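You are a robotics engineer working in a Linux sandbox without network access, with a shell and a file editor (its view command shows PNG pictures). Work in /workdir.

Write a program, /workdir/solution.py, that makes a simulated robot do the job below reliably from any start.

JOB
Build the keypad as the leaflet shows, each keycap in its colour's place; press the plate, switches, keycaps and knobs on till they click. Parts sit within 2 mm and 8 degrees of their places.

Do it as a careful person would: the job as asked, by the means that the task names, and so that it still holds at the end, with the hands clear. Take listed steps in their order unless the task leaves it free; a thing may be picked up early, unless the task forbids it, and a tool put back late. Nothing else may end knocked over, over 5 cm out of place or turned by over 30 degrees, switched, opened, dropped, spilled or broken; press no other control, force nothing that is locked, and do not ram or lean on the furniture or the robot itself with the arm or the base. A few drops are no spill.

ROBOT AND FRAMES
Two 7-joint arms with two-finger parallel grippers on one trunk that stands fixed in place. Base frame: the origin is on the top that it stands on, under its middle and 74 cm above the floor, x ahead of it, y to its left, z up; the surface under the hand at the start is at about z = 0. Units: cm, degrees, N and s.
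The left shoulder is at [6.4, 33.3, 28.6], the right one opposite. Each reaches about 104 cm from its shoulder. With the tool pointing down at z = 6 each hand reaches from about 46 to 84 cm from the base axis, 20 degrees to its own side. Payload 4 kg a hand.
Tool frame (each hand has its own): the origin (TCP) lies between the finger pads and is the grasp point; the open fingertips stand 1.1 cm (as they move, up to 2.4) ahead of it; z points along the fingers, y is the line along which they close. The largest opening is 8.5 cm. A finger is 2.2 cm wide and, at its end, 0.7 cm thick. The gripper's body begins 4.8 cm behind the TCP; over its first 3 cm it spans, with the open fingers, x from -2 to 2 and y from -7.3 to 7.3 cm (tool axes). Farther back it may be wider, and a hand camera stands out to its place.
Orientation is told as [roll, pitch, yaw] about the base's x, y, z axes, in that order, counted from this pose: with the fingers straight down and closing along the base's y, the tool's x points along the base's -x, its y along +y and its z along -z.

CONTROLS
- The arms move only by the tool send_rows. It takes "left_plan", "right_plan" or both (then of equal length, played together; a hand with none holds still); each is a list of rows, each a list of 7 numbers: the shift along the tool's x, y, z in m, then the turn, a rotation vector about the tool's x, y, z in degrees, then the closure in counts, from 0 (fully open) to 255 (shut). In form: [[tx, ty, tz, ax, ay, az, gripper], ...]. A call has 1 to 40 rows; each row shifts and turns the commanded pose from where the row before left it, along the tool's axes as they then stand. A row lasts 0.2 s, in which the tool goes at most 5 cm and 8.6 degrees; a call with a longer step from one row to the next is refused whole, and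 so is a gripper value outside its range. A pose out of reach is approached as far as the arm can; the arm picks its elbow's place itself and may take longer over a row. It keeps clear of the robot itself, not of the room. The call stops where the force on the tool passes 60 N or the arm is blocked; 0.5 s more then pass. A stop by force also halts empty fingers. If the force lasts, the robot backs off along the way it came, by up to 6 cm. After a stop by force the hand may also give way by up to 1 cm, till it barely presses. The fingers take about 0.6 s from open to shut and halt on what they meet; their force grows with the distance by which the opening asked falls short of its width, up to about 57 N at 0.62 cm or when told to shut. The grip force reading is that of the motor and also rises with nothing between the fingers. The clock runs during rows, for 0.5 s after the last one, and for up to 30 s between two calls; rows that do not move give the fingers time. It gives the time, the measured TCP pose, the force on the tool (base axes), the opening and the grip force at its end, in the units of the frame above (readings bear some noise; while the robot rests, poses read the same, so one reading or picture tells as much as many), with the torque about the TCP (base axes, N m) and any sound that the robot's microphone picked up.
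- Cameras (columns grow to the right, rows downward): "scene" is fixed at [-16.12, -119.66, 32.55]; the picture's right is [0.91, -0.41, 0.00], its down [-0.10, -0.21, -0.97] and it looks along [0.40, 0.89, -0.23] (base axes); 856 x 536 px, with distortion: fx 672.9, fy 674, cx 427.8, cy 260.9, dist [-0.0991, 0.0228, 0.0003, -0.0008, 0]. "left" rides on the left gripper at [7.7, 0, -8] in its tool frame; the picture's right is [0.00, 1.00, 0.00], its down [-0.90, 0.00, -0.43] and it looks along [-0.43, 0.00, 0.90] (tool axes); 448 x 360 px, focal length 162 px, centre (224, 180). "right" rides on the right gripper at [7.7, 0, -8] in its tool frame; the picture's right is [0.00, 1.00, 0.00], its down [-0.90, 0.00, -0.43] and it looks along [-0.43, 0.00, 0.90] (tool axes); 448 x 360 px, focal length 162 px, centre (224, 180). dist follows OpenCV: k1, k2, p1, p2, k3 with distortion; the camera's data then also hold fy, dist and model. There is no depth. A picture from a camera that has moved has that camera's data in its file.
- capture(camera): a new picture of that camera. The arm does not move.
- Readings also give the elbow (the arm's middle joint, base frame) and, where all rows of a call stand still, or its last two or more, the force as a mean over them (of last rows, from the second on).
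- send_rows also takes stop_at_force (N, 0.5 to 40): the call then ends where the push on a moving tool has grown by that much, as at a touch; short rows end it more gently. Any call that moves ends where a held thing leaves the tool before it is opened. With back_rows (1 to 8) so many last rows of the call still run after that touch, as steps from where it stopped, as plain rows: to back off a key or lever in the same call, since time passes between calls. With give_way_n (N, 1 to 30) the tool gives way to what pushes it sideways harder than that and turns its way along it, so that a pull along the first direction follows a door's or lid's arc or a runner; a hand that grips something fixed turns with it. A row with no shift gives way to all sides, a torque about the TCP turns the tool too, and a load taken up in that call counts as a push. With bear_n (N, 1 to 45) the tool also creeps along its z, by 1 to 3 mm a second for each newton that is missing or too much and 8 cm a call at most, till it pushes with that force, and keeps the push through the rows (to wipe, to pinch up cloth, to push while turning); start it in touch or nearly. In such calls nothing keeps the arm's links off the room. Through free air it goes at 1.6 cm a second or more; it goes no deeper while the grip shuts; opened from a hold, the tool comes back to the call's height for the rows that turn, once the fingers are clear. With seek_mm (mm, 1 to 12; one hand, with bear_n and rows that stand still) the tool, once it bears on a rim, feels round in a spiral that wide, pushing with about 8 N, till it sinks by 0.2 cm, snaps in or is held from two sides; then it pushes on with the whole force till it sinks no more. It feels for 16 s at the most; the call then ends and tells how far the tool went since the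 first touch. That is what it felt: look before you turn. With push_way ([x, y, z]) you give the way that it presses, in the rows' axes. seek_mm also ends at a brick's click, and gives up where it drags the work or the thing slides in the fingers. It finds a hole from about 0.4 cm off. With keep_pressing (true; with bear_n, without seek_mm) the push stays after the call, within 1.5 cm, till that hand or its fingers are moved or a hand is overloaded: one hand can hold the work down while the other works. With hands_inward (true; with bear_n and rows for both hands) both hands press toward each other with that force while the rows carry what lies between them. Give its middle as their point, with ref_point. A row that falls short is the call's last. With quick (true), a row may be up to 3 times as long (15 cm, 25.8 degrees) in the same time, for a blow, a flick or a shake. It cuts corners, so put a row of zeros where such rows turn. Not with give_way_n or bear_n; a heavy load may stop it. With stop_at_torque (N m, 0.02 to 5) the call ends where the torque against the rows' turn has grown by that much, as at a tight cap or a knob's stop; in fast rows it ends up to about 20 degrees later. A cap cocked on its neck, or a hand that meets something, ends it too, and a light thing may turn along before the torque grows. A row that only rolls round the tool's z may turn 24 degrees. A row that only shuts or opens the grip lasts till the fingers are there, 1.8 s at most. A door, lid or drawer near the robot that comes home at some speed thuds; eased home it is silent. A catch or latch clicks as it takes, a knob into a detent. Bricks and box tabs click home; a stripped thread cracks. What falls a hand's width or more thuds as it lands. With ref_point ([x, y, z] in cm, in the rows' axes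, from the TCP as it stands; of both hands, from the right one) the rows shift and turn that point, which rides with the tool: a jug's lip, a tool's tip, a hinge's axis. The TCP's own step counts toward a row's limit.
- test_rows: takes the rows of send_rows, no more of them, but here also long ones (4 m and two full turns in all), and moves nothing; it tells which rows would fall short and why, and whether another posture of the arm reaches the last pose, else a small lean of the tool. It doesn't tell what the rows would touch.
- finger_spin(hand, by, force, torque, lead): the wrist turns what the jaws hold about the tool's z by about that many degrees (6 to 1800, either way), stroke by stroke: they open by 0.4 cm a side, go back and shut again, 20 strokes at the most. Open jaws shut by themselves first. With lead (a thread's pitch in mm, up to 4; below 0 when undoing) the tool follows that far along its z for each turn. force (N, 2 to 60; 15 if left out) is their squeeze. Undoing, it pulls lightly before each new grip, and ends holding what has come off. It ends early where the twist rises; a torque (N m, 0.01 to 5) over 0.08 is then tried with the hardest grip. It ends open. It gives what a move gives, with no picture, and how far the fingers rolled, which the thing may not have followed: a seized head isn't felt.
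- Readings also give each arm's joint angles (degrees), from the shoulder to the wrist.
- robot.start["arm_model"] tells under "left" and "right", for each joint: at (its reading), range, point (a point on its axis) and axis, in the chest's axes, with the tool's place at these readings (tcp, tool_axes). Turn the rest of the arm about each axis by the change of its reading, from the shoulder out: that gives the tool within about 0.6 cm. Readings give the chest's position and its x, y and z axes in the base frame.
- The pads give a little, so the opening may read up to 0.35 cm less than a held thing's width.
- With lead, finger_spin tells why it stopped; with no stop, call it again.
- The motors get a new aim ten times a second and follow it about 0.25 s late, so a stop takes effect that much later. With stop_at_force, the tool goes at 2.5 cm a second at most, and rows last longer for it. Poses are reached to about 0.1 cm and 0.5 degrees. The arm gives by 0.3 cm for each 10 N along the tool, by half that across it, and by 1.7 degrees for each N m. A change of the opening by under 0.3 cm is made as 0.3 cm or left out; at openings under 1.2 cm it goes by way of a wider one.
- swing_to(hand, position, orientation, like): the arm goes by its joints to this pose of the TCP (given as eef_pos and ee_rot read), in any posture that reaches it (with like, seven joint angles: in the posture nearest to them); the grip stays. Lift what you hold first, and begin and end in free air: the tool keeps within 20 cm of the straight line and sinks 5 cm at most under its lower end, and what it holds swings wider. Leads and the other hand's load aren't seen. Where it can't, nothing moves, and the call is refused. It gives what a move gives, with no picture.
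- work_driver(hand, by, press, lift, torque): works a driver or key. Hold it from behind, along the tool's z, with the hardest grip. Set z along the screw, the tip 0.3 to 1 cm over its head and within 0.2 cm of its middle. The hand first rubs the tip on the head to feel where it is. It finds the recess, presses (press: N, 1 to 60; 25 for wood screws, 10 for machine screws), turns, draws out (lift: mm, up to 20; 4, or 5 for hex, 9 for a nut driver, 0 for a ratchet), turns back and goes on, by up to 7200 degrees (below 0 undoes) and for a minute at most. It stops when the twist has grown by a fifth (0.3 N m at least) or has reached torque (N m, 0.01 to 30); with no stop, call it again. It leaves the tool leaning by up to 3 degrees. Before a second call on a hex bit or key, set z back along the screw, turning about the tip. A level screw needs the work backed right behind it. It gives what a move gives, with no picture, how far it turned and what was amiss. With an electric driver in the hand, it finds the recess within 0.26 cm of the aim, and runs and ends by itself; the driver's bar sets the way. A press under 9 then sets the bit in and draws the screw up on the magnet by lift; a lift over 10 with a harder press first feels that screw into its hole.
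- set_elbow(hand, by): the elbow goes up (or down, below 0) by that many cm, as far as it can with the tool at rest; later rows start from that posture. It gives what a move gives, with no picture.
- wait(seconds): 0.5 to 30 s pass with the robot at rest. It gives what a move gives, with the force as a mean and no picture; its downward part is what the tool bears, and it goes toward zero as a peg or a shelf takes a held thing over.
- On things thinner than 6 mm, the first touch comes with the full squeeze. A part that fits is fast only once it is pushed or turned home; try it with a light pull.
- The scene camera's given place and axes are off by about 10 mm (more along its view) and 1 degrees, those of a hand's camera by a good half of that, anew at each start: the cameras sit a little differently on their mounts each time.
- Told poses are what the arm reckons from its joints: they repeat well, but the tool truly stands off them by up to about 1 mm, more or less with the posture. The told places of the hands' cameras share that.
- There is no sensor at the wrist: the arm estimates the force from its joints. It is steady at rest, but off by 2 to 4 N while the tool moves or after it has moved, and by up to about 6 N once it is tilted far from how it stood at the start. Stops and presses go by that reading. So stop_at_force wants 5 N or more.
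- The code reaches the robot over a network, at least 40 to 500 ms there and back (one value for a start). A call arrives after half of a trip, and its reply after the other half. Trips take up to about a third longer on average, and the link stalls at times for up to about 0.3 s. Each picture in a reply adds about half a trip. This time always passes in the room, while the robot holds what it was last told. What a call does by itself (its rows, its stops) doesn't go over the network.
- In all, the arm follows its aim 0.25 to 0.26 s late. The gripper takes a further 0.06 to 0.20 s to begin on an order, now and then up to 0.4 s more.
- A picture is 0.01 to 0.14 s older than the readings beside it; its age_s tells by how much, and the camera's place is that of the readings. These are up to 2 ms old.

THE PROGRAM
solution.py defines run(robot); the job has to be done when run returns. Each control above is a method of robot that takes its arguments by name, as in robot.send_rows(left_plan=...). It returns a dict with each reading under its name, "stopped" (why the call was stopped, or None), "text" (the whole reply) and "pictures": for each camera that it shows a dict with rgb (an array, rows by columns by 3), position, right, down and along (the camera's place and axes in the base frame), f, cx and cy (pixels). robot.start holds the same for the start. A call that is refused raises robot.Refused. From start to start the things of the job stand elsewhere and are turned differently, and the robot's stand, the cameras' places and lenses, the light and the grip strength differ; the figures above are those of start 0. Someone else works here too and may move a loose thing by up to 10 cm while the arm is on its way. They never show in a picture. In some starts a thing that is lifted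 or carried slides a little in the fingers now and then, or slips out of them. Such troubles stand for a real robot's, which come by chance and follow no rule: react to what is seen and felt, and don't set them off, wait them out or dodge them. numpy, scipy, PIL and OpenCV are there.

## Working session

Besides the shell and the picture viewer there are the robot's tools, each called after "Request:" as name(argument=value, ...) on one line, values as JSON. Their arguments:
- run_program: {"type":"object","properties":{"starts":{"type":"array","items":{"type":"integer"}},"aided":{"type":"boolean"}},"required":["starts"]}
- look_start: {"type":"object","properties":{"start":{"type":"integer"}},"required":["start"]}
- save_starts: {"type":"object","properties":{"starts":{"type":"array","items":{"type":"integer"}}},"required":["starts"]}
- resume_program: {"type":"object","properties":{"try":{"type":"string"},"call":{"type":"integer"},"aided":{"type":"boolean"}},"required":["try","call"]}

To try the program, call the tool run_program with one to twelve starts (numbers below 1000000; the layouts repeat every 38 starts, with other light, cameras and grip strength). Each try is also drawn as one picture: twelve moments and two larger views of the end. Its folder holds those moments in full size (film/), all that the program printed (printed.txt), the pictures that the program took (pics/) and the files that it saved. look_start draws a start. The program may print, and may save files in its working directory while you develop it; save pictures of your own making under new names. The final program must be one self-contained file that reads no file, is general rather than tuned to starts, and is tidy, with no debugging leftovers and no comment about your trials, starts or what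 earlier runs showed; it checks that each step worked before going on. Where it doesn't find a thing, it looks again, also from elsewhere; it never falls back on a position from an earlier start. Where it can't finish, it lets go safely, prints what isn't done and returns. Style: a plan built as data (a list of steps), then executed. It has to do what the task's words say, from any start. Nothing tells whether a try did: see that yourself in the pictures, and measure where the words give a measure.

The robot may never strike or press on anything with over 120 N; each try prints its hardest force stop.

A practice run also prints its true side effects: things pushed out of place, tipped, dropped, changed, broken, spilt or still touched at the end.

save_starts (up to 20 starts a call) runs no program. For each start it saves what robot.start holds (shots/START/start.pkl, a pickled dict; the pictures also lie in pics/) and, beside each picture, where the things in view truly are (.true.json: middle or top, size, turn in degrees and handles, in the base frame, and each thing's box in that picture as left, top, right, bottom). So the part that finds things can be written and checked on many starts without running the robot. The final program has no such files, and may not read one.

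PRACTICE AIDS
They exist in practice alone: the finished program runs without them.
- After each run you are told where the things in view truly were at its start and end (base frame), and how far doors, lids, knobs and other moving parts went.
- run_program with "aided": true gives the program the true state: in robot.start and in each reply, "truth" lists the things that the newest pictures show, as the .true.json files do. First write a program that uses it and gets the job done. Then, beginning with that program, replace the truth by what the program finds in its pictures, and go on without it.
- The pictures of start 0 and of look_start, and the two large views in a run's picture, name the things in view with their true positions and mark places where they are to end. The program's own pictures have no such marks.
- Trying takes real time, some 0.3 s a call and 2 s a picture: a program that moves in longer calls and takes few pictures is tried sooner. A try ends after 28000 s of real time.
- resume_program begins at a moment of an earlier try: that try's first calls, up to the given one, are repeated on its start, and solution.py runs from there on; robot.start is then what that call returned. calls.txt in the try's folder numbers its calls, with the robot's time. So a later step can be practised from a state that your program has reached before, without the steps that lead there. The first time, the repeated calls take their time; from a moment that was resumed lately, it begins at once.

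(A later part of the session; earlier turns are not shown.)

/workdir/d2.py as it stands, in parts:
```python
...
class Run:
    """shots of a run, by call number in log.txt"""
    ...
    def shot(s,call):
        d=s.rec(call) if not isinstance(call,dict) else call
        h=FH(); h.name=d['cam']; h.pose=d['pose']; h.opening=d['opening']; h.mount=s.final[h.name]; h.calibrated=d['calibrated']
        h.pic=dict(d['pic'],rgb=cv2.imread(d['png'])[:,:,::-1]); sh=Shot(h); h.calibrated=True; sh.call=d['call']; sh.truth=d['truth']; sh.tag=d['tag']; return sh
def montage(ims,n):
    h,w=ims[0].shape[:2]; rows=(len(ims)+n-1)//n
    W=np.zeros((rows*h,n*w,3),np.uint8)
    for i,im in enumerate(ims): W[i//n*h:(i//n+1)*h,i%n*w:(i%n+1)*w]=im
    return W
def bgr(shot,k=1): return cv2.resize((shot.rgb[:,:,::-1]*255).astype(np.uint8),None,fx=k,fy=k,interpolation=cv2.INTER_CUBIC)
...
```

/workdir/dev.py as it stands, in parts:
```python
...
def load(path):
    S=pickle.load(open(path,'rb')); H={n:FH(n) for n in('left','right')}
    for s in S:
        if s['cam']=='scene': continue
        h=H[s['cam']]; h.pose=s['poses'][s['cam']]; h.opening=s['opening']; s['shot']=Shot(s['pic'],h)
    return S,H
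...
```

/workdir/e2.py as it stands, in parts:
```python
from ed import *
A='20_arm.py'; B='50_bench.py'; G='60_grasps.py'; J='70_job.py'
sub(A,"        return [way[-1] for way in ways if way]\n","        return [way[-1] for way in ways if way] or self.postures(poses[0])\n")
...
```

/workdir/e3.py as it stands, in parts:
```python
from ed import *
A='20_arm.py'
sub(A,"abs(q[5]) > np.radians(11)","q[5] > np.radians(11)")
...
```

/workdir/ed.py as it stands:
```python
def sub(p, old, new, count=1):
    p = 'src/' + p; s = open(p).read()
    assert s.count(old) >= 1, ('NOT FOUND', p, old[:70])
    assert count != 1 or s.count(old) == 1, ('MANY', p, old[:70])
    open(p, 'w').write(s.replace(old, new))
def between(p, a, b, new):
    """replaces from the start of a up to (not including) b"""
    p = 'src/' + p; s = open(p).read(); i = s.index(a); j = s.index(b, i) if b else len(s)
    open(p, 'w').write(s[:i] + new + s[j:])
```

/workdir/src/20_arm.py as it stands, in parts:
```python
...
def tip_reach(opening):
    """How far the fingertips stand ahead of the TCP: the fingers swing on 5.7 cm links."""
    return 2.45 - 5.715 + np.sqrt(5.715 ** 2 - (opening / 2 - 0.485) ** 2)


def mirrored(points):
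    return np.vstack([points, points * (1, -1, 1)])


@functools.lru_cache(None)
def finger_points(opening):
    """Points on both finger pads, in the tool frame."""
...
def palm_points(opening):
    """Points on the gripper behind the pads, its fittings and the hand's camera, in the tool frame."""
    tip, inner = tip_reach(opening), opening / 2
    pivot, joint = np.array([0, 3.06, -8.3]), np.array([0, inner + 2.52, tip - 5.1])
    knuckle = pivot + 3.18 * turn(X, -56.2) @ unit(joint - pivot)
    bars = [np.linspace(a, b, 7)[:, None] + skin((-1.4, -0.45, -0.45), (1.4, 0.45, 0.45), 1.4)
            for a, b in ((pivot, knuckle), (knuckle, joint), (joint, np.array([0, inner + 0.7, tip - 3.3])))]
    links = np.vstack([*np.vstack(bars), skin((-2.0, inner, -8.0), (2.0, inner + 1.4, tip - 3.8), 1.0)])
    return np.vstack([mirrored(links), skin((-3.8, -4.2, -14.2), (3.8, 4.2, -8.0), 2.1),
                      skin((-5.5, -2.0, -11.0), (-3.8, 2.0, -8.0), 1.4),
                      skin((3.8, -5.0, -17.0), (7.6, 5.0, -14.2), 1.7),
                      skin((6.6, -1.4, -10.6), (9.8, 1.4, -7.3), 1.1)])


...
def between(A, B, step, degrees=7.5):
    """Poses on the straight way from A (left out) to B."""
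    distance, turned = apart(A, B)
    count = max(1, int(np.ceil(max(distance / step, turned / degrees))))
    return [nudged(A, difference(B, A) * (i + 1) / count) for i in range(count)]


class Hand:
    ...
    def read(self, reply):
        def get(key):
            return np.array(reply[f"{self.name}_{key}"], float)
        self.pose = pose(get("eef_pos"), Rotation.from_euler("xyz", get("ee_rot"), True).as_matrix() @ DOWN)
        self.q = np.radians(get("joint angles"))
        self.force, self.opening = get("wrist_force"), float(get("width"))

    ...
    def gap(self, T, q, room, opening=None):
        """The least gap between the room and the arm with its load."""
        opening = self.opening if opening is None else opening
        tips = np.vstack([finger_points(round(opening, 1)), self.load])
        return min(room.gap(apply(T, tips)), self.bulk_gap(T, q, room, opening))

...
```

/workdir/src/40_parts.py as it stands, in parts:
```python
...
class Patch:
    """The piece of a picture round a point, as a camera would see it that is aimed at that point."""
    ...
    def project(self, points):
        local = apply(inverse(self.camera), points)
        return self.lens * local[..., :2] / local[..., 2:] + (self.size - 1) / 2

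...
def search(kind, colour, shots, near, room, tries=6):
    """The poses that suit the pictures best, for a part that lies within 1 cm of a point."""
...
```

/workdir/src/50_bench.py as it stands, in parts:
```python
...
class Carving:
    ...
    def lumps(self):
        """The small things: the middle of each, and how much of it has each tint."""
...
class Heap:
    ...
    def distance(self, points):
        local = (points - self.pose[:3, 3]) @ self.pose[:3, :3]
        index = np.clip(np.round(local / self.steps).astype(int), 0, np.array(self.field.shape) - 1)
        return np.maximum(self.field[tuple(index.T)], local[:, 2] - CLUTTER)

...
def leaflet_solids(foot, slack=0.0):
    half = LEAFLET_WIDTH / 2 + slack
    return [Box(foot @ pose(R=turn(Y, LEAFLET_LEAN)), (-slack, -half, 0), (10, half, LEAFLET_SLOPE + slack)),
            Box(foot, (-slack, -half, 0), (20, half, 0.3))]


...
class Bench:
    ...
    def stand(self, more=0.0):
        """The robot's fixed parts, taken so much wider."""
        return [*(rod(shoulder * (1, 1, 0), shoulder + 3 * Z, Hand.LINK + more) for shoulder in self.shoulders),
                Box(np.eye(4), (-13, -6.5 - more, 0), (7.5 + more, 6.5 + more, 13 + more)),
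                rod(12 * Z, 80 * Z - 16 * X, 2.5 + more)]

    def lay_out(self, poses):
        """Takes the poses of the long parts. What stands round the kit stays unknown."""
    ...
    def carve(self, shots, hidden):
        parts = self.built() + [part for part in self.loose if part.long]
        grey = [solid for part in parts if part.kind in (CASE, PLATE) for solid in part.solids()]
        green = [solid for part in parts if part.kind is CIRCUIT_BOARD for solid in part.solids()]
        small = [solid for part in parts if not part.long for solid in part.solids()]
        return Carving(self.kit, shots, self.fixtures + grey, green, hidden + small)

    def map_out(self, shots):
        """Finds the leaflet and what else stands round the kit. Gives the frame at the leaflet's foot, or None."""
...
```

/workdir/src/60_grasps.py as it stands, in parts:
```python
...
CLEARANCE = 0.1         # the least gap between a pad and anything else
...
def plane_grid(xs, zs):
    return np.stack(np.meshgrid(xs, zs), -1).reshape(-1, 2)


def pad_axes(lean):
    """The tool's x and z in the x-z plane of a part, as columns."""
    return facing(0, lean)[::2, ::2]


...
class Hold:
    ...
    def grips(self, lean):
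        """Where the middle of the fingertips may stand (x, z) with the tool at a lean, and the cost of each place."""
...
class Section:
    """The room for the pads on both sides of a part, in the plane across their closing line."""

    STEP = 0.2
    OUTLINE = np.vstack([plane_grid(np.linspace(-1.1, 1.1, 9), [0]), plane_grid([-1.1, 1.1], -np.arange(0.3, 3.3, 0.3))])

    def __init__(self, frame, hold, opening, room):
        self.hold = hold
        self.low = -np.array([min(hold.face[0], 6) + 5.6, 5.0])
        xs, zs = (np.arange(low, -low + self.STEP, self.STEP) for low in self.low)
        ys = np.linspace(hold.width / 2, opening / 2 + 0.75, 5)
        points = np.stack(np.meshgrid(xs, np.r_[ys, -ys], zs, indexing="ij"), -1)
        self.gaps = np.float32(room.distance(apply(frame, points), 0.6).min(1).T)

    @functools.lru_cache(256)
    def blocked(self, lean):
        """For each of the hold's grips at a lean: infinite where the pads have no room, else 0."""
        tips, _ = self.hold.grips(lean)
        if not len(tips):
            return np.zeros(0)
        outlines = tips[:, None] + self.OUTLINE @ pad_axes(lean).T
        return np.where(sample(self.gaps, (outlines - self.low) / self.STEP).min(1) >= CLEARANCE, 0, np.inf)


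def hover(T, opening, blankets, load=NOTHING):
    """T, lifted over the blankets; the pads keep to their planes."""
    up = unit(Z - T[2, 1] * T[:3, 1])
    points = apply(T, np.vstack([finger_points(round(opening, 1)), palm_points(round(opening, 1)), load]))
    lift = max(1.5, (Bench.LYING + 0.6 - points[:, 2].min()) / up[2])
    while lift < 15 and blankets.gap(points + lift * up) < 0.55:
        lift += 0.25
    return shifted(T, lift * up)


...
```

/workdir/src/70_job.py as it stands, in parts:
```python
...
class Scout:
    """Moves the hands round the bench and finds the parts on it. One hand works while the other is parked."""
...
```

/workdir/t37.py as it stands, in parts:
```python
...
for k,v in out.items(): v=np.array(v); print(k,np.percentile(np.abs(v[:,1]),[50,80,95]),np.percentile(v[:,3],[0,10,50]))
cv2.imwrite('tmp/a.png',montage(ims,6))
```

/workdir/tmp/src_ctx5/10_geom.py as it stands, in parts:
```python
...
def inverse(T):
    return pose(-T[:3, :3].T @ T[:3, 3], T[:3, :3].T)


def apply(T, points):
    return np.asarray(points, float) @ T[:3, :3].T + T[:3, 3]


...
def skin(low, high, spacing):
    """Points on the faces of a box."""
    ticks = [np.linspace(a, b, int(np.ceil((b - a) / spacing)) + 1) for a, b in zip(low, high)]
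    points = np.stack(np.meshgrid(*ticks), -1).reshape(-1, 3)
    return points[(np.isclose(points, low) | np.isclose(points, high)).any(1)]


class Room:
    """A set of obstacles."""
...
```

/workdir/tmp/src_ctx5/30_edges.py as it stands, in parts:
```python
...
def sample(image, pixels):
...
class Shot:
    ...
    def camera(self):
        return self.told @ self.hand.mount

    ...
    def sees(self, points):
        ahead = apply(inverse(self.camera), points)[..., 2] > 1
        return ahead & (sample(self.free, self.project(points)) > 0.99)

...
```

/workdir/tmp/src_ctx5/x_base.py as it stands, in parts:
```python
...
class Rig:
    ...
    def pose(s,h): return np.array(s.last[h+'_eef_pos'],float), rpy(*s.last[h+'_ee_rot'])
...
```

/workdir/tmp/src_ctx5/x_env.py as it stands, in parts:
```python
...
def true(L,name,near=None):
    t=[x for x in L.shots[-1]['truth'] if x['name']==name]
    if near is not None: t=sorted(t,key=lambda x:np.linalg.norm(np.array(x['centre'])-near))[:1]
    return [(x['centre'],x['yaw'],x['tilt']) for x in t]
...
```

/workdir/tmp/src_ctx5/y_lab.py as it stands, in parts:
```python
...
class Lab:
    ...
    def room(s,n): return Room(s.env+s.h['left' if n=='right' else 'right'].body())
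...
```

```bash
cd /workdir && cp -r src tmp/src_ctx6 && cat > tmp/e.py <<'EOF'
from ed import *
between('20_arm.py','@functools.lru_cache(None)\ndef finger_points','@functools.lru_cache(None)\ndef palm_points','''def thickness(depth):
    """How thick a finger is, so far back from its tip."""
    return 0.75 + 0.35 * depth


@functools.lru_cache(None)
def finger_points(opening):
    """Points on both finger pads, in the tool frame."""
    x, across, depth = skin((-1.1, 0, 0), (1.1, 1, 3.2), 0.4).T
    return mirrored(np.c_[x, opening / 2 + across * thickness(depth), tip_reach(opening) - depth])


''')
sub('20_arm.py','(joint, np.array([0, inner + 0.7, tip - 3.3]))','(joint, np.array([0, inner + 1.4, tip - 3.6]))')
between('60_grasps.py','    STEP = 0.2\n','def hover','''    STEP = 0.2
    DEPTHS = np.array([0, 0.6, 1.2, 2.1, 3.0])
    OUTLINE = np.vstack([plane_grid(np.linspace(-1.1, 1.1, 9), [0]),
                         plane_grid([-1.1, 0, 1.1], np.linspace(-0.3, -3, 10))])
    LAYERS = np.searchsorted(DEPTHS, -OUTLINE[:, 1] - 0.01)

    def __init__(self, frame, hold, opening, room):
        self.hold = hold
        self.low = -np.array([min(hold.face[0], 6) + 5.6, 5.0])
        xs, zs = (np.arange(low, -low + self.STEP, self.STEP) for low in self.low)
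        backs = opening / 2 + thickness(self.DEPTHS)
        ys = np.r_[np.linspace(hold.width / 2, backs[0], 4, endpoint=False), backs]
        points = np.stack(np.meshgrid(xs, np.r_[ys, -ys], zs, indexing="ij"), -1)
        gaps = room.distance(apply(frame, points), 0.6).reshape(len(xs), 2, len(ys), len(zs)).min(1)
        self.gaps = np.float32(np.minimum.accumulate(gaps, 1)[:, 4:].transpose(1, 2, 0), order="C")

    @functools.lru_cache(256)
    def blocked(self, lean):
        """For each of the hold's grips at a lean: infinite where the pads have no room, else 0."""
        tips, _ = self.hold.grips(lean)
        if not len(tips):
            return np.zeros(0)
        cells = (tips[:, None] + self.OUTLINE @ pad_axes(lean).T - self.low) / self.STEP
        gaps = [sample(layer, cells[:, self.LAYERS == k]).min(1) for k, layer in enumerate(self.gaps)]
        return np.where(np.min(gaps, 0) >= CLEARANCE, 0, np.inf)


''')
sub('60_grasps.py','np.float32(np.minimum.accumulate(gaps, 1)[:, 4:].transpose(1, 2, 0), order="C")','np.minimum.accumulate(gaps, 1)[:, 4:].transpose(1, 2, 0).astype(np.float32, "C")')
EOF
./py tmp/e.py && cat dev.py | head -40; ls runs | tail -20; ./lg 023_start2 0 2000 260 | grep -n "take_stock\|search" | head -20
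```

```text
import pickle,time,glob,sys
for f in sorted(glob.glob('src/[0-9][0-9]_*.py')): exec(compile(open(f).read(),f,'exec'))
np.set_printoptions(precision=3,suppress=True,linewidth=200)
class FH:
    def __init__(s,n): s.name=n; s.mount=np.eye(4); s.calibrated=False
def load(path):
    S=pickle.load(open(path,'rb')); H={n:FH(n) for n in('left','right')}
    for s in S:
        if s['cam']=='scene': continue
        h=H[s['cam']]; h.pose=s['poses'][s['cam']]; h.opening=s['opening']; s['shot']=Shot(s['pic'],h)
    return S,H
def deg(d): return d*np.array([1,1,1,57.3,57.3,57.3])
def montage(ims,n):
    h,w=ims[0].shape[:2]; rows=(len(ims)+n-1)//n
    W=np.zeros((rows*h,n*w,3),np.uint8)
    for i,im in enumerate(ims): W[i//n*h:(i//n+1)*h,i%n*w:(i%n+1)*w]=im
    return W
def bgr(shot,k=1): return cv2.resize((shot.rgb[:,:,::-1]*255).astype(np.uint8),None,fx=k,fy=k,interpolation=cv2.INTER_CUBIC)
def dataset(st):
    f=glob.glob('runs/01[56]_start%d/shots.pkl'%st)[0]
    S=pickle.load(open(f,'rb')); H={n:FH(n) for n in('left','right')}; M=pickle.load(open('tmp/mounts.pkl','rb'))[st]
    for n in H: H[n].mount=M[n]; H[n].calibrated=True
    for s in S:
        h=H[s['cam']]; h.pose=s['poses'][s['cam']]; h.opening=s['opening']; s['shot']=Shot(s['pic'],h)
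    return S,H
STARTS=[1,5,6,13,17,18,24,30,31,33,38]
def groups(S):
    G={}
    for s in S:
        if isinstance(s['tag'],tuple): G.setdefault(s['tag'],[]).append(s)
    out=[]
    for tag,ss in G.items():
        T=[[t for t in s['truth'] if t['name']==tag[1] and np.linalg.norm(np.subtract(t['centre'],tag[2]))<.5] for s in ss]
        if all(T): out.append((T[-1][0],[s['shot'] for s in ss]))
    return out
exec(open('src/y_lab.py').read().split('def env')[0].replace("LOG=open('log.txt','w')",""))
np.set_printoptions(precision=2,suppress=True,linewidth=200)
def kitroom(st):
    K=pose((21.7,-43+(5 if st==33 else 0),0))
    return Room(kit_boxes(K)+[Box(K,(-2.3,-10.8,1),(2.3,10.8,2.2)),Box(K,(7.4,1.9,2.2),(11.8,23.3,2.36)),Box(K,(7.3,-23.4,2.2),(11.9,-1.8,2.72))])
020_start23
021_start1
021_start2
021_start23
021_start3
021_start4
021_start5
021_start6
021_start7
022_start7
023_start11
023_start13
023_start16
023_start2
023_start3
023_start5
023_start6
023_start8
024_start13
025_start7
2: 62 164.3 take_stock = ci[31 -30 0] pl[31 -56 0] green[28 -40 1] sw[23 -17 35] purple[27 -58 1] kn[25 -11 1] sw[35 -14 4] sw[15 -32 102] yellow[28 -66 2] red[32 -78 179] blue[17 -47 0] kn[15 -53 90] sw[18 -15 29] orange[16 -69 1] sw[18 -9 108] (33s)
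151: 400 880.7 search_all search all
153: 452 998.3 take_stock = green[28 -40 1] purple[27 -58 1] kn[25 -11 1] yellow[28 -66 2] red[32 -78 179] blue[17 -47 0] kn[15 -53 90] orange[16 -69 1] 
154: 452 998.3 search_all search all
155: 502 1124.7 take_stock = green[28 -40 1] purple[27 -58 1] kn[25 -11 1] yellow[28 -66 2] red[32 -78 179] blue[17 -47 0] kn[15 -53 90] orange[16 -69 1] yellow?[26 -4 0] yellow?[29 -2 0] ?[21 -79 0] ?[29 -79 0] ?[25 -79 0] ?[19 -83 0] (14s)
166: 564 1249.4 search_all search all
169: 624 1386.5 take_stock = green[28 -40 1] purple[27 -58 1] kn[25 -12 0] yellow[28 -66 2] red[32 -78 179] blue[17 -47 0] kn[15 -53 89] orange[16 -69 1] kn[30 -79 85] ?[44 -90 0] (4s)
172: 646 1425.5 search_round search [29.77 -79.08 3.27]
173: 656 1439.2 take_stock = green[28 -40 1] purple[27 -58 1] kn[25 -12 0] yellow[28 -66 2] red[32 -78 179] blue[17 -47 0] kn[15 -53 89] orange[16 -69 1] ?[44 -90 0] blue?[18 -51 0] kn[15 -54 18] blue?[15 -45 0] ?[31 -90 0] (6s)
```

```bash
cd /workdir && cat > t43.py <<'EOF'
from d2 import *
import sys
r=Run(sys.argv[1]); P=np.array([float(a) for a in sys.argv[2:5]]); last=int(sys.argv[5])
ims=[]
for d in r.S:
    if d['call']>last or not d['calibrated'] and 0: continue
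    s=r.shot(d)
    if s.sees(P[None]).all():
        p=Patch(s,P,112); im=cv2.resize((p.rgb[:,:,::-1]*255).astype(np.uint8),None,fx=1.6,fy=1.6)
        cv2.putText(im,'%d %s'%(d['call'],s.camera[:3,3].round().astype(int)),(2,12),0,.4,(0,255,255)); ims.append(im)
cv2.imwrite('tmp/a.png',montage(ims[:24],6))
EOF
./py t43.py 023_start2 38 -21.2 0.8 62; ./lg 023_start2 0 62 260 | head; grep -h "leaflet" runs/023_start2/*.txt | head -3; ls runs/023_start2
```

```text
 62 164.3 map_out = [35.16 -42.82 0. ] (6s)
 62 164.3 take_stock = ci[31 -30 0] pl[31 -56 0] green[28 -40 1] sw[23 -17 35] purple[27 -58 1] kn[25 -11 1] sw[35 -14 4] sw[15 -32 102] yellow[28 -66 2] red[32 -78 179] blue[17 -47 0] kn[15 -53 90] sw[18 -15 29] orange[16 -69 1] sw[18 -9 108] (33s)
 62 164.3 get_to_know = ('green', 'yellow', 'red', 'blue', 'purple', 'orange') keypad [21.66 -43.07 0.98] y0 l0 s0 mounts [array([-0.04, -0.56, 0.56]), array([-0.04, 0.74, 0.56])] (51s)
 62 164.3 fit =========== circuit board
calls.txt
film
film.png
log.txt
pics
printed.txt
shots.pkl
solution.py
```

View /workdir/tmp/a.png

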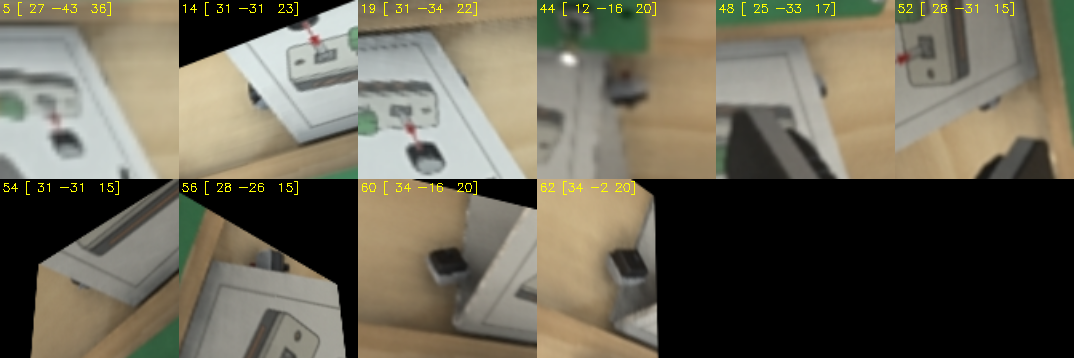

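```bash
cd /workdir && cat > t44.py <<'EOF'
import json,glob,numpy as np
K={'key switch':'sw','square keycap':'cap','encoder knob':'kn'}
for st in range(38):
    T={}
    for f in glob.glob('shots/%d/pics/*.true.json'%st):
        d=json.load(open(f))
        for t in (d if isinstance(d,list) else d['things']): T[t['name'],tuple(t['centre'])]=t
    lf=[t for t in T.values() if t['name']=='keypad leaflet']
    P=[t for t in T.values() if t['name'] in K]
    dy=5 if st==33 else 0
    o=[]
    for t in P:
        x,y,z=t['centre']; y-=dy
        if x>34 or y<-76 or y>-8 or x<13.5: o.append('%s(%.1f,%.1f,%.1f t%s)'%(K[t['name']],x,y,z,t.get('tilt')))
    print(st,len(P),'lf',lf and lf[0]['centre'][1],' '.join(o))
EOF
./py t44.py
```

```text
0 12 lf -43.7 kn(23.9,-76.8,1.0 t90)
1 14 lf [] sw(12.0,-48.8,0.8 t31) cap(23.1,-76.9,0.6 t0) cap(35.1,-78.3,0.6 t0) cap(29.7,-76.8,0.6 t0)
2 14 lf [] sw(34.6,-14.5,1.9 t0) sw(38.0,-21.2,0.8 t136) cap(31.9,-77.5,0.6 t180)
3 14 lf [] sw(37.6,-10.8,0.7 t118) cap(13.2,-56.0,0.6 t180) cap(23.6,-76.9,0.6 t0)
4 14 lf [] cap(27.1,-76.7,0.6 t0) kn(34.9,-14.1,1.9 t0)
5 14 lf [] sw(37.4,-15.0,0.7 t107) sw(10.2,-25.3,0.8 t136) cap(27.1,-77.0,0.6 t0) kn(33.0,-76.3,0.9 t0)
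6 14 lf [] sw(37.4,-18.0,0.7 t107) cap(33.0,-76.9,0.6 t0) kn(28.5,-77.0,0.9 t0)
7 14 lf [] sw(12.1,-49.0,0.7 t107) kn(36.1,-66.9,0.9 t0)
8 14 lf [] sw(36.1,-20.2,0.8 t31) sw(13.2,-22.1,0.7 t107) cap(24.1,-76.3,0.9 t93) cap(35.9,-74.2,1.0 t38) cap(34.6,-77.9,0.6 t0)
9 14 lf [] cap(27.9,-76.8,0.6 t0)
10 13 lf [] 
11 14 lf [] sw(13.1,-41.9,0.7 t118) cap(14.7,-76.6,0.6 t180) cap(22.6,-76.3,0.6 t0) cap(34.7,-74.5,1.6 t0) cap(27.0,-76.2,0.6 t0)
12 13 lf [] sw(12.2,-16.5,0.7 t107) sw(36.0,-17.4,0.9 t0) cap(26.7,-76.8,0.9 t93) cap(36.1,-72.6,0.6 t0) kn(36.0,-8.1,0.9 t0)
13 14 lf [] cap(32.0,-76.3,0.6 t0) cap(37.4,-69.2,0.6 t180)
14 14 lf [] cap(16.0,-77.7,0.6 t0) kn(35.4,-8.5,0.9 t0)
15 14 lf [] kn(18.0,-76.3,1.2 t32)
16 14 lf [] sw(19.6,-7.7,0.7 t107) cap(32.7,-78.1,0.6 t180) cap(13.3,-58.7,0.6 t180) cap(27.2,-76.9,0.6 t0)
17 12 lf -43.0 sw(37.3,-13.3,0.8 t136) cap(13.3,-52.4,0.6 t180) cap(14.9,-78.3,0.6 t0)
18 13 lf [] sw(34.9,-9.7,0.9 t0) cap(34.0,-77.5,0.6 t0) kn(36.3,-16.6,1.0 t90)
19 14 lf [] sw(26.3,-6.3,0.8 t31) cap(13.2,-56.2,0.6 t180) cap(22.2,-76.8,0.6 t0)
20 13 lf [] sw(11.9,-38.3,0.7 t118) sw(12.4,-29.8,0.7 t107) sw(22.8,-7.6,0.9 t0) cap(34.9,-71.5,1.6 t0) cap(38.2,-67.0,0.6 t180)
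21 13 lf [] sw(11.8,-52.9,0.8 t31) sw(35.6,-10.1,0.8 t31)
22 14 lf [] cap(22.2,-77.0,0.6 t0) cap(13.2,-44.0,0.6 t180) kn(36.2,-17.1,1.2 t32)
23 14 lf [] sw(36.2,-14.9,0.9 t0) cap(34.4,-74.3,1.6 t0) cap(36.2,-69.9,0.6 t0)
24 14 lf [] sw(11.4,-48.9,0.8 t75) sw(35.7,-10.1,0.9 t0)
25 14 lf [] sw(30.5,-4.5,0.8 t31) cap(36.2,-67.2,1.0 t26)
26 14 lf [] sw(19.4,-7.5,0.9 t0) cap(36.2,-70.6,0.6 t0) kn(23.1,-76.5,1.0 t90)
27 14 lf [] cap(15.7,-78.1,0.6 t0) kn(20.7,-76.1,0.9 t0)
28 13 lf [] sw(12.9,-34.5,0.8 t31) sw(23.0,-7.7,0.8 t31) cap(16.9,-76.6,0.6 t0)
29 14 lf [] sw(13.1,-13.8,0.7 t107) sw(17.6,-6.9,0.7 t118) cap(30.1,-76.8,0.9 t93) cap(34.8,-71.9,1.6 t0) cap(24.4,-76.9,0.6 t0)
30 13 lf -43.0 kn(35.2,-8.4,0.9 t0)
31 13 lf -41.9 sw(37.2,-13.5,0.7 t118) sw(32.6,-7.8,0.9 t0) cap(15.3,-76.9,0.6 t0) cap(35.0,-78.4,0.6 t0)
32 14 lf [] cap(34.1,-76.6,0.6 t0) kn(34.1,-12.7,1.9 t0)
33 14 lf [] sw(36.1,-12.6,0.8 t31) sw(27.6,-7.8,0.9 t0) cap(15.2,-77.5,0.6 t0) cap(24.6,-76.5,0.9 t113) cap(27.0,-77.2,0.6 t180) kn(31.5,-76.3,1.0 t90)
34 14 lf [] sw(13.4,-16.7,0.7 t107) sw(20.8,-6.9,0.7 t107) cap(15.2,-78.4,0.6 t0) kn(36.7,-72.8,1.0 t90)
35 13 lf [] kn(35.4,-9.8,1.0 t90) kn(28.4,-76.2,1.0 t90)
36 13 lf [] cap(36.7,-72.5,0.9 t113) kn(33.7,-77.0,0.9 t0)
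37 14 lf [] sw(35.4,-10.1,0.9 t22) cap(35.2,-78.3,0.6 t0) cap(22.8,-76.6,0.6 t0) kn(37.0,-14.1,1.0 t90)
```

```bash
cd /workdir && cat > t45.py <<'EOF'
from d2 import *
r=Run('023_start2')
seen=set()
for d in r.S[:30]:
    for t in d['truth']:
        if t['name'] not in seen and t['name'] not in ('key switch','square keycap','encoder knob'): seen.add(t['name']); print({k:v for k,v in t.items() if k!='box'})
def draw(s,foot):
    im=bgr(s,2)
    for b in leaflet_solids(foot):
        c=b.corners
        for i in range(8):
            for j in range(i):
                if bin(i^j).count('1')==1:
                    P=np.linspace(c[i],c[j],60); ok=apply(inverse(s.camera),P)[:,2]>2
                    for p in s.project(P[ok]): cv2.circle(im,tuple(np.round(p*2+.5).astype(int).tolist()),1,(0,255,255),-1)
    return im
foot=pose((35.16,-42.82,0))
r8=Run('023_start8')
cv2.imwrite('tmp/a.png',montage([draw(r.shot(60),foot),draw(r.shot(62),foot)],2))
EOF
./py t45.py; ./lg 023_start8 0 70 300 | head -4;  ./lg 023_start8 0 2000 200 | grep -n "gets at" | head -3
```

```text
{'name': 'keypad circuit board', 'centre': [31.3, -30.4, 3.5], 'size': [21.4, 4.4, 2.6], 'yaw': -90.0, 'tilt': 0, 'foot_top_z': [2.2, 4.8]}
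{'name': 'switch plate', 'centre': [31.3, -55.6, 2.5], 'size': [21.6, 4.6, 0.5], 'yaw': -90.0, 'tilt': 0, 'foot_top_z': [2.2, 2.7]}
{'name': 'keypad case', 'centre': [21.7, -43.0, 1.9], 'size': [21.6, 4.6, 1.8], 'yaw': -90.0, 'tilt': 0, 'foot_top_z': [1.0, 2.8]}
{'name': 'keypad kit board', 'centre': [25.5, -43.0, 1.1], 'size': [64.0, 19.0, 2.2], 'yaw': -90.0, 'tilt': 0, 'foot_top_z': [0.0, 2.2]}
{'name': 'keypad leaflet', 'centre': [45.0, -43.0, 13.3], 'size': [42.0, 19.3, 26.5], 'yaw': -90.0, 'tilt': 0, 'foot_top_z': [0.0, 26.5]}
{'name': 'dice pack', 'centre': [19.0, -3.0, 0.9], 'size': [5.4, 3.7, 1.8], 'yaw': -86.0, 'tilt': 0, 'foot_top_z': [0.0, 1.8]}
 12 40.1 swing = POSTURE OFF [-17. 1. -17. -0. 1. 0. -1.] 
 63 162.8 map_out = [35.21 -42.99 0. ] (6s)
 63 162.8 take_stock = ci[31 -30 0] pl[31 -56 0] sw[23 -22 1] yellow[29 -39 2] orange[25 -64 0] sw[36 -20 32] sw[14 -44 118] sw[14 -50 117] sw[13 -22 106] green[28 -75 2] sw[18 -8 31] kn[18 -68 1] kn[32 -10 4] blue[36 -74 38] purple[35 -78 1] red[24 -76 93] (41s)
 63 162.8 get_to_know = ('green', 'yellow', 'red', 'blue', 'purple', 'orange') keypad [21.71 -43. 1.01] y0 l-0 s0 mounts [array([0.37, 0.37, 0.45]), array([-0.43, -0.23, 1.19])] (59s)
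230: 619 1477.8 TROUBLE in advance no hand gets at the switch 
233: 623 1488.6 TROUBLE in advance no hand gets at the switch 
236: 626 1496.5 TROUBLE in advance no hand gets at the switch 
```

View /workdir/tmp/a.png

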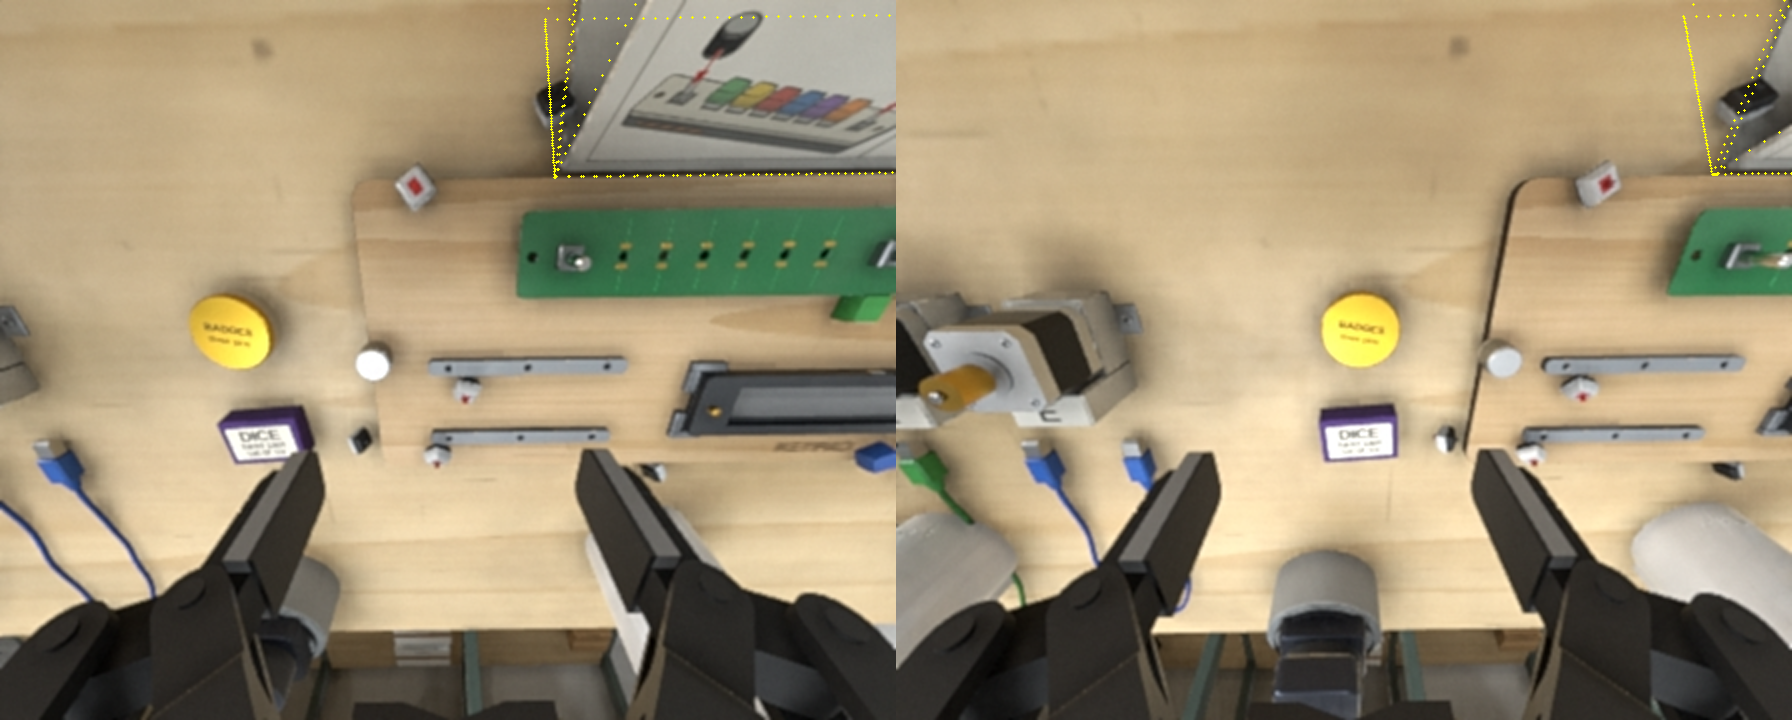

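```bash
cd /workdir && cat > t46.py <<'EOF'
from d2 import *
r=Run('023_start2'); r8=Run('023_start8')
ims=[]
for R,calls,y in((r,(60,62),-22.0),(r8,(61,63),-22.0)):
  for c in calls:
    s=R.shot(c)
    x,z=np.meshgrid(np.arange(32,52,.05),np.arange(14,-2,-.05))
    im=(sample(s.rgb,s.project(np.stack([x,np.full_like(x,y),z],-1)))[:,:,::-1]*255).astype(np.uint8).copy()
    for k in range(32,52,2): im[::4,(k-32)*20]=(0,255,255)
    for k in range(0,14,2): im[(14-k)*20-1,::4]=(0,255,255)
    cv2.putText(im,str(s.camera[:3,3].round()),(5,15),0,.5,(0,0,255)); ims.append(im)
cv2.imwrite('tmp/a.png',montage(ims,4))
EOF
./py t46.py
```

```text
(no output)
```

View /workdir/tmp/a.png

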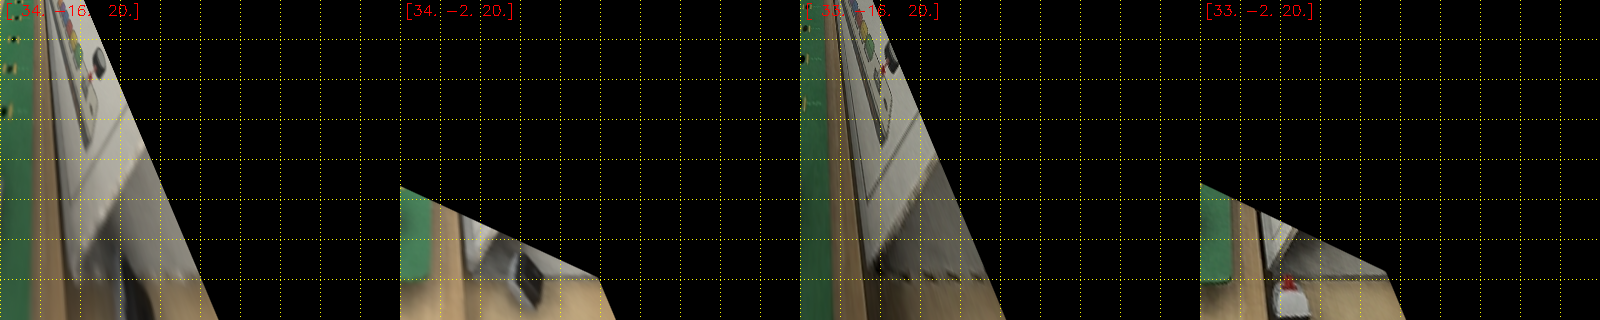

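```bash
cd /workdir && cat > t47.py <<'EOF'
from d2 import *
import re
def bench(name):
    r=Run(name); L=open(r.dir+'/log.txt').read()
    last=int(re.search(r'(\d+) +[\d.]+ +map_out',L).group(1))
    shots=[r.shot(d) for d in r.S if d['call']<=last][1:]
    for s in shots: s.hand.calibrated=True
    st=pickle.load(open('shots/0/start.pkl','rb'))
    class R: start=st
    b=Scout(R).bench; T={t['name']:t for d in r.S[:20] for t in d['truth']}
    b.lay_out({'case':pose(np.r_[T['keypad case']['centre'][:2],1]),'circuit board':pose(np.r_[T['keypad circuit board']['centre'][:2],2.2]),'plate':pose(np.r_[T['switch plate']['centre'][:2],2.2])})
    foot=b.map_out(shots)
    return r,shots,b,foot,T
if __name__=='__main__':
  for name in sys.argv[1:]:
    r,shots,b,foot,T=bench(name)
    known=Room(b.stand()+b.leaflet)
    print(name,'foot',foot[:2,3],T['keypad leaflet']['centre'],T['keypad leaflet']['yaw'],[(p.round(1).tolist(),round(known.gap(p),1)) for p,_ in b.carve(shots,b.leaflet).lumps() if known.gap(p)<1.5])
EOF
./py t47.py 023_start{2,3,5,6,8,11,13,16} 021_start{1,4,7,23}
```

```text
023_start2 foot [ 35.2 -43. ] [45.0, -43.0, 13.3] -90.0 [([3.2, -37.0, 2.2], np.float64(-0.1)), ([3.2, 2.8, 0.6], np.float64(-0.7)), ([3.4, -2.2, 0.6], np.float64(-0.7)), ([10.4, -29.8, 3.2], np.float64(0.5))]Traceback (most recent call last):
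  File "/workdir/t47.py", line 18, in <module>
    print(name,'foot',foot[:2,3],T['keypad leaflet']['centre'],T['keypad leaflet']['yaw'],[(p.round(1).tolist(),round(known.gap(p),1)) for p,_ in b.carve(shots,b.leaflet).lumps() if known.gap(p)<1.5])
                                 ~^^^^^^^^^^^^^^^^^^
KeyError: 'keypad leaflet'
```

```bash
cd /workdir && cat > t48.py <<'EOF'
from t47 import *
r,shots,b,foot,T=bench('023_start2')
import d2
P=np.array([38,-21.2])
for sl in (0.3,0,-0.15):
    c=b.carve(shots,leaflet_solids(foot,sl))
    i=np.unravel_index(np.linalg.norm(c.points[0,...,:2]-P,axis=2).argmin(),c.points.shape[1:3])
    print(sl,[p.round(1).tolist() for p,_ in c.lumps() if p[0]>34.5])
    for l in (0,1,2): print(' stuff',c.stuff[l,i[0],i[1]-4:i[1]+7].round(1),'wood',c.wood[l,i[0],i[1]-4:i[1]+7].round(1))
EOF
./py t48.py; sed -i "s/,T\['keypad leaflet'\]\['centre'\],T\['keypad leaflet'\]\['yaw'\]//" t47.py; for s in 023_start{3,5,6,8,11,13,16} 021_start{1,4,7,23}; do echo $s $(grep map_out runs/$s/log.txt | head -1) $(./py -c "
import pickle
S=pickle.load(open('runs/$s/shots.pkl','rb'))
print([(t['centre'],t['yaw']) for d in S for t in d['truth'] if t['name']=='keypad leaflet'][:1])"); done
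```

```text
0.3 []
 stuff [0.  0.  0.  0.  0.  0.  1.8 0.9 0.  0.  0. ] wood [0.  0.  0.  0.  0.  0.  0.  0.  1.  1.5 2.9]
 stuff [0.  0.  0.  0.  0.  0.  0.4 1.  0.6 0.  0. ] wood [0.  0.  0.  0.  0.  0.  0.  0.  0.3 2.3 4.7]
 stuff [0.  0.  0.  0.  0.  0.  0.  0.9 1.  0.1 0. ] wood [0.  0.  0.  0.  0.  0.  0.  0.  0.7 3.8 5.7]
0 [[38.0, -20.8, 0.6]]
 stuff [0.  0.  0.  0.  0.  2.  2.  1.2 1.5 2.1 0. ] wood [0.  0.  0.  0.  0.  0.  0.  0.  1.2 3.2 5.4]
 stuff [0.  0.  0.  0.  1.  1.  1.4 2.  2.1 0.  0. ] wood [0.  0.  0.  0.  0.  0.  0.  0.  2.7 5.7 5.7]
 stuff [0.  0.  0.  0.  1.  1.  1.7 1.8 1.  0.1 0. ] wood [0.  0.  0.  0.  0.  0.  0.  2.6 4.7 5.7 5.8]
-0.15 [[37.7, -21.0, 1.2]]
 stuff [0.  0.  0.  0.  1.  2.  2.2 4.  4.3 2.3 0. ] wood [0.  0.  0.  0.  0.  0.  0.  0.  1.4 3.2 5.4]
 stuff [0.  0.  0.  0.4 1.  2.  2.6 5.1 2.7 0.  0. ] wood [0.  0.  0.  0.  0.  0.  0.  0.1 2.9 5.7 5.7]
 stuff [0.  0.  0.  1.  1.  1.7 4.7 2.4 1.  0.1 0. ] wood [0.  0.  0.  0.  0.  0.  0.1 3.  4.8 5.7 5.8]
023_start3 63 160.3 map_out = [ 35.84 -49.81 0. ] (6s) [([45.6, -50.0, 13.3], -90.0)]
023_start5 61 161.3 map_out = [ 35.5 -44.53 0. ] (7s) [([45.4, -44.5, 13.3], -91.0)]
023_start6 63 186.9 map_out = [ 35.48 -43.27 0. ] (6s) [([45.5, -43.4, 13.3], -92.0)]
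023_start8 63 162.8 map_out = [ 35.21 -42.99 0. ] (6s) [([45.0, -43.0, 13.3], -90.0)]
023_start11 62 159.7 map_out = [ 35.41 -48.72 0. ] (7s) [([45.4, -48.8, 13.3], -91.0)]
023_start13 63 165.3 map_out = [ 35.57 -43.04 0. ] (7s) [([45.4, -43.1, 13.3], -89.0)]
023_start16 59 170.4 map_out = [ 35.48 -44.8 0. ] (6s) [([45.4, -45.0, 13.3], -90.0)]
021_start1 70 137.5 map_out = [ 36.1 -44.77 0. ] (9s) [([46.0, -45.0, 13.3], -90.0)]
021_start4 71 141.4 map_out = [ 35.41 -44.41 0. ] (9s) [([45.4, -44.5, 13.3], -91.0)]
021_start7 70 137.5 map_out = [ 35.15 -42.81 0. ] (9s) []
021_start23 71 153.6 map_out = [ 35.71 -44.44 0. ] (9s) [([45.6, -44.6, 13.3], -90.0)]
```

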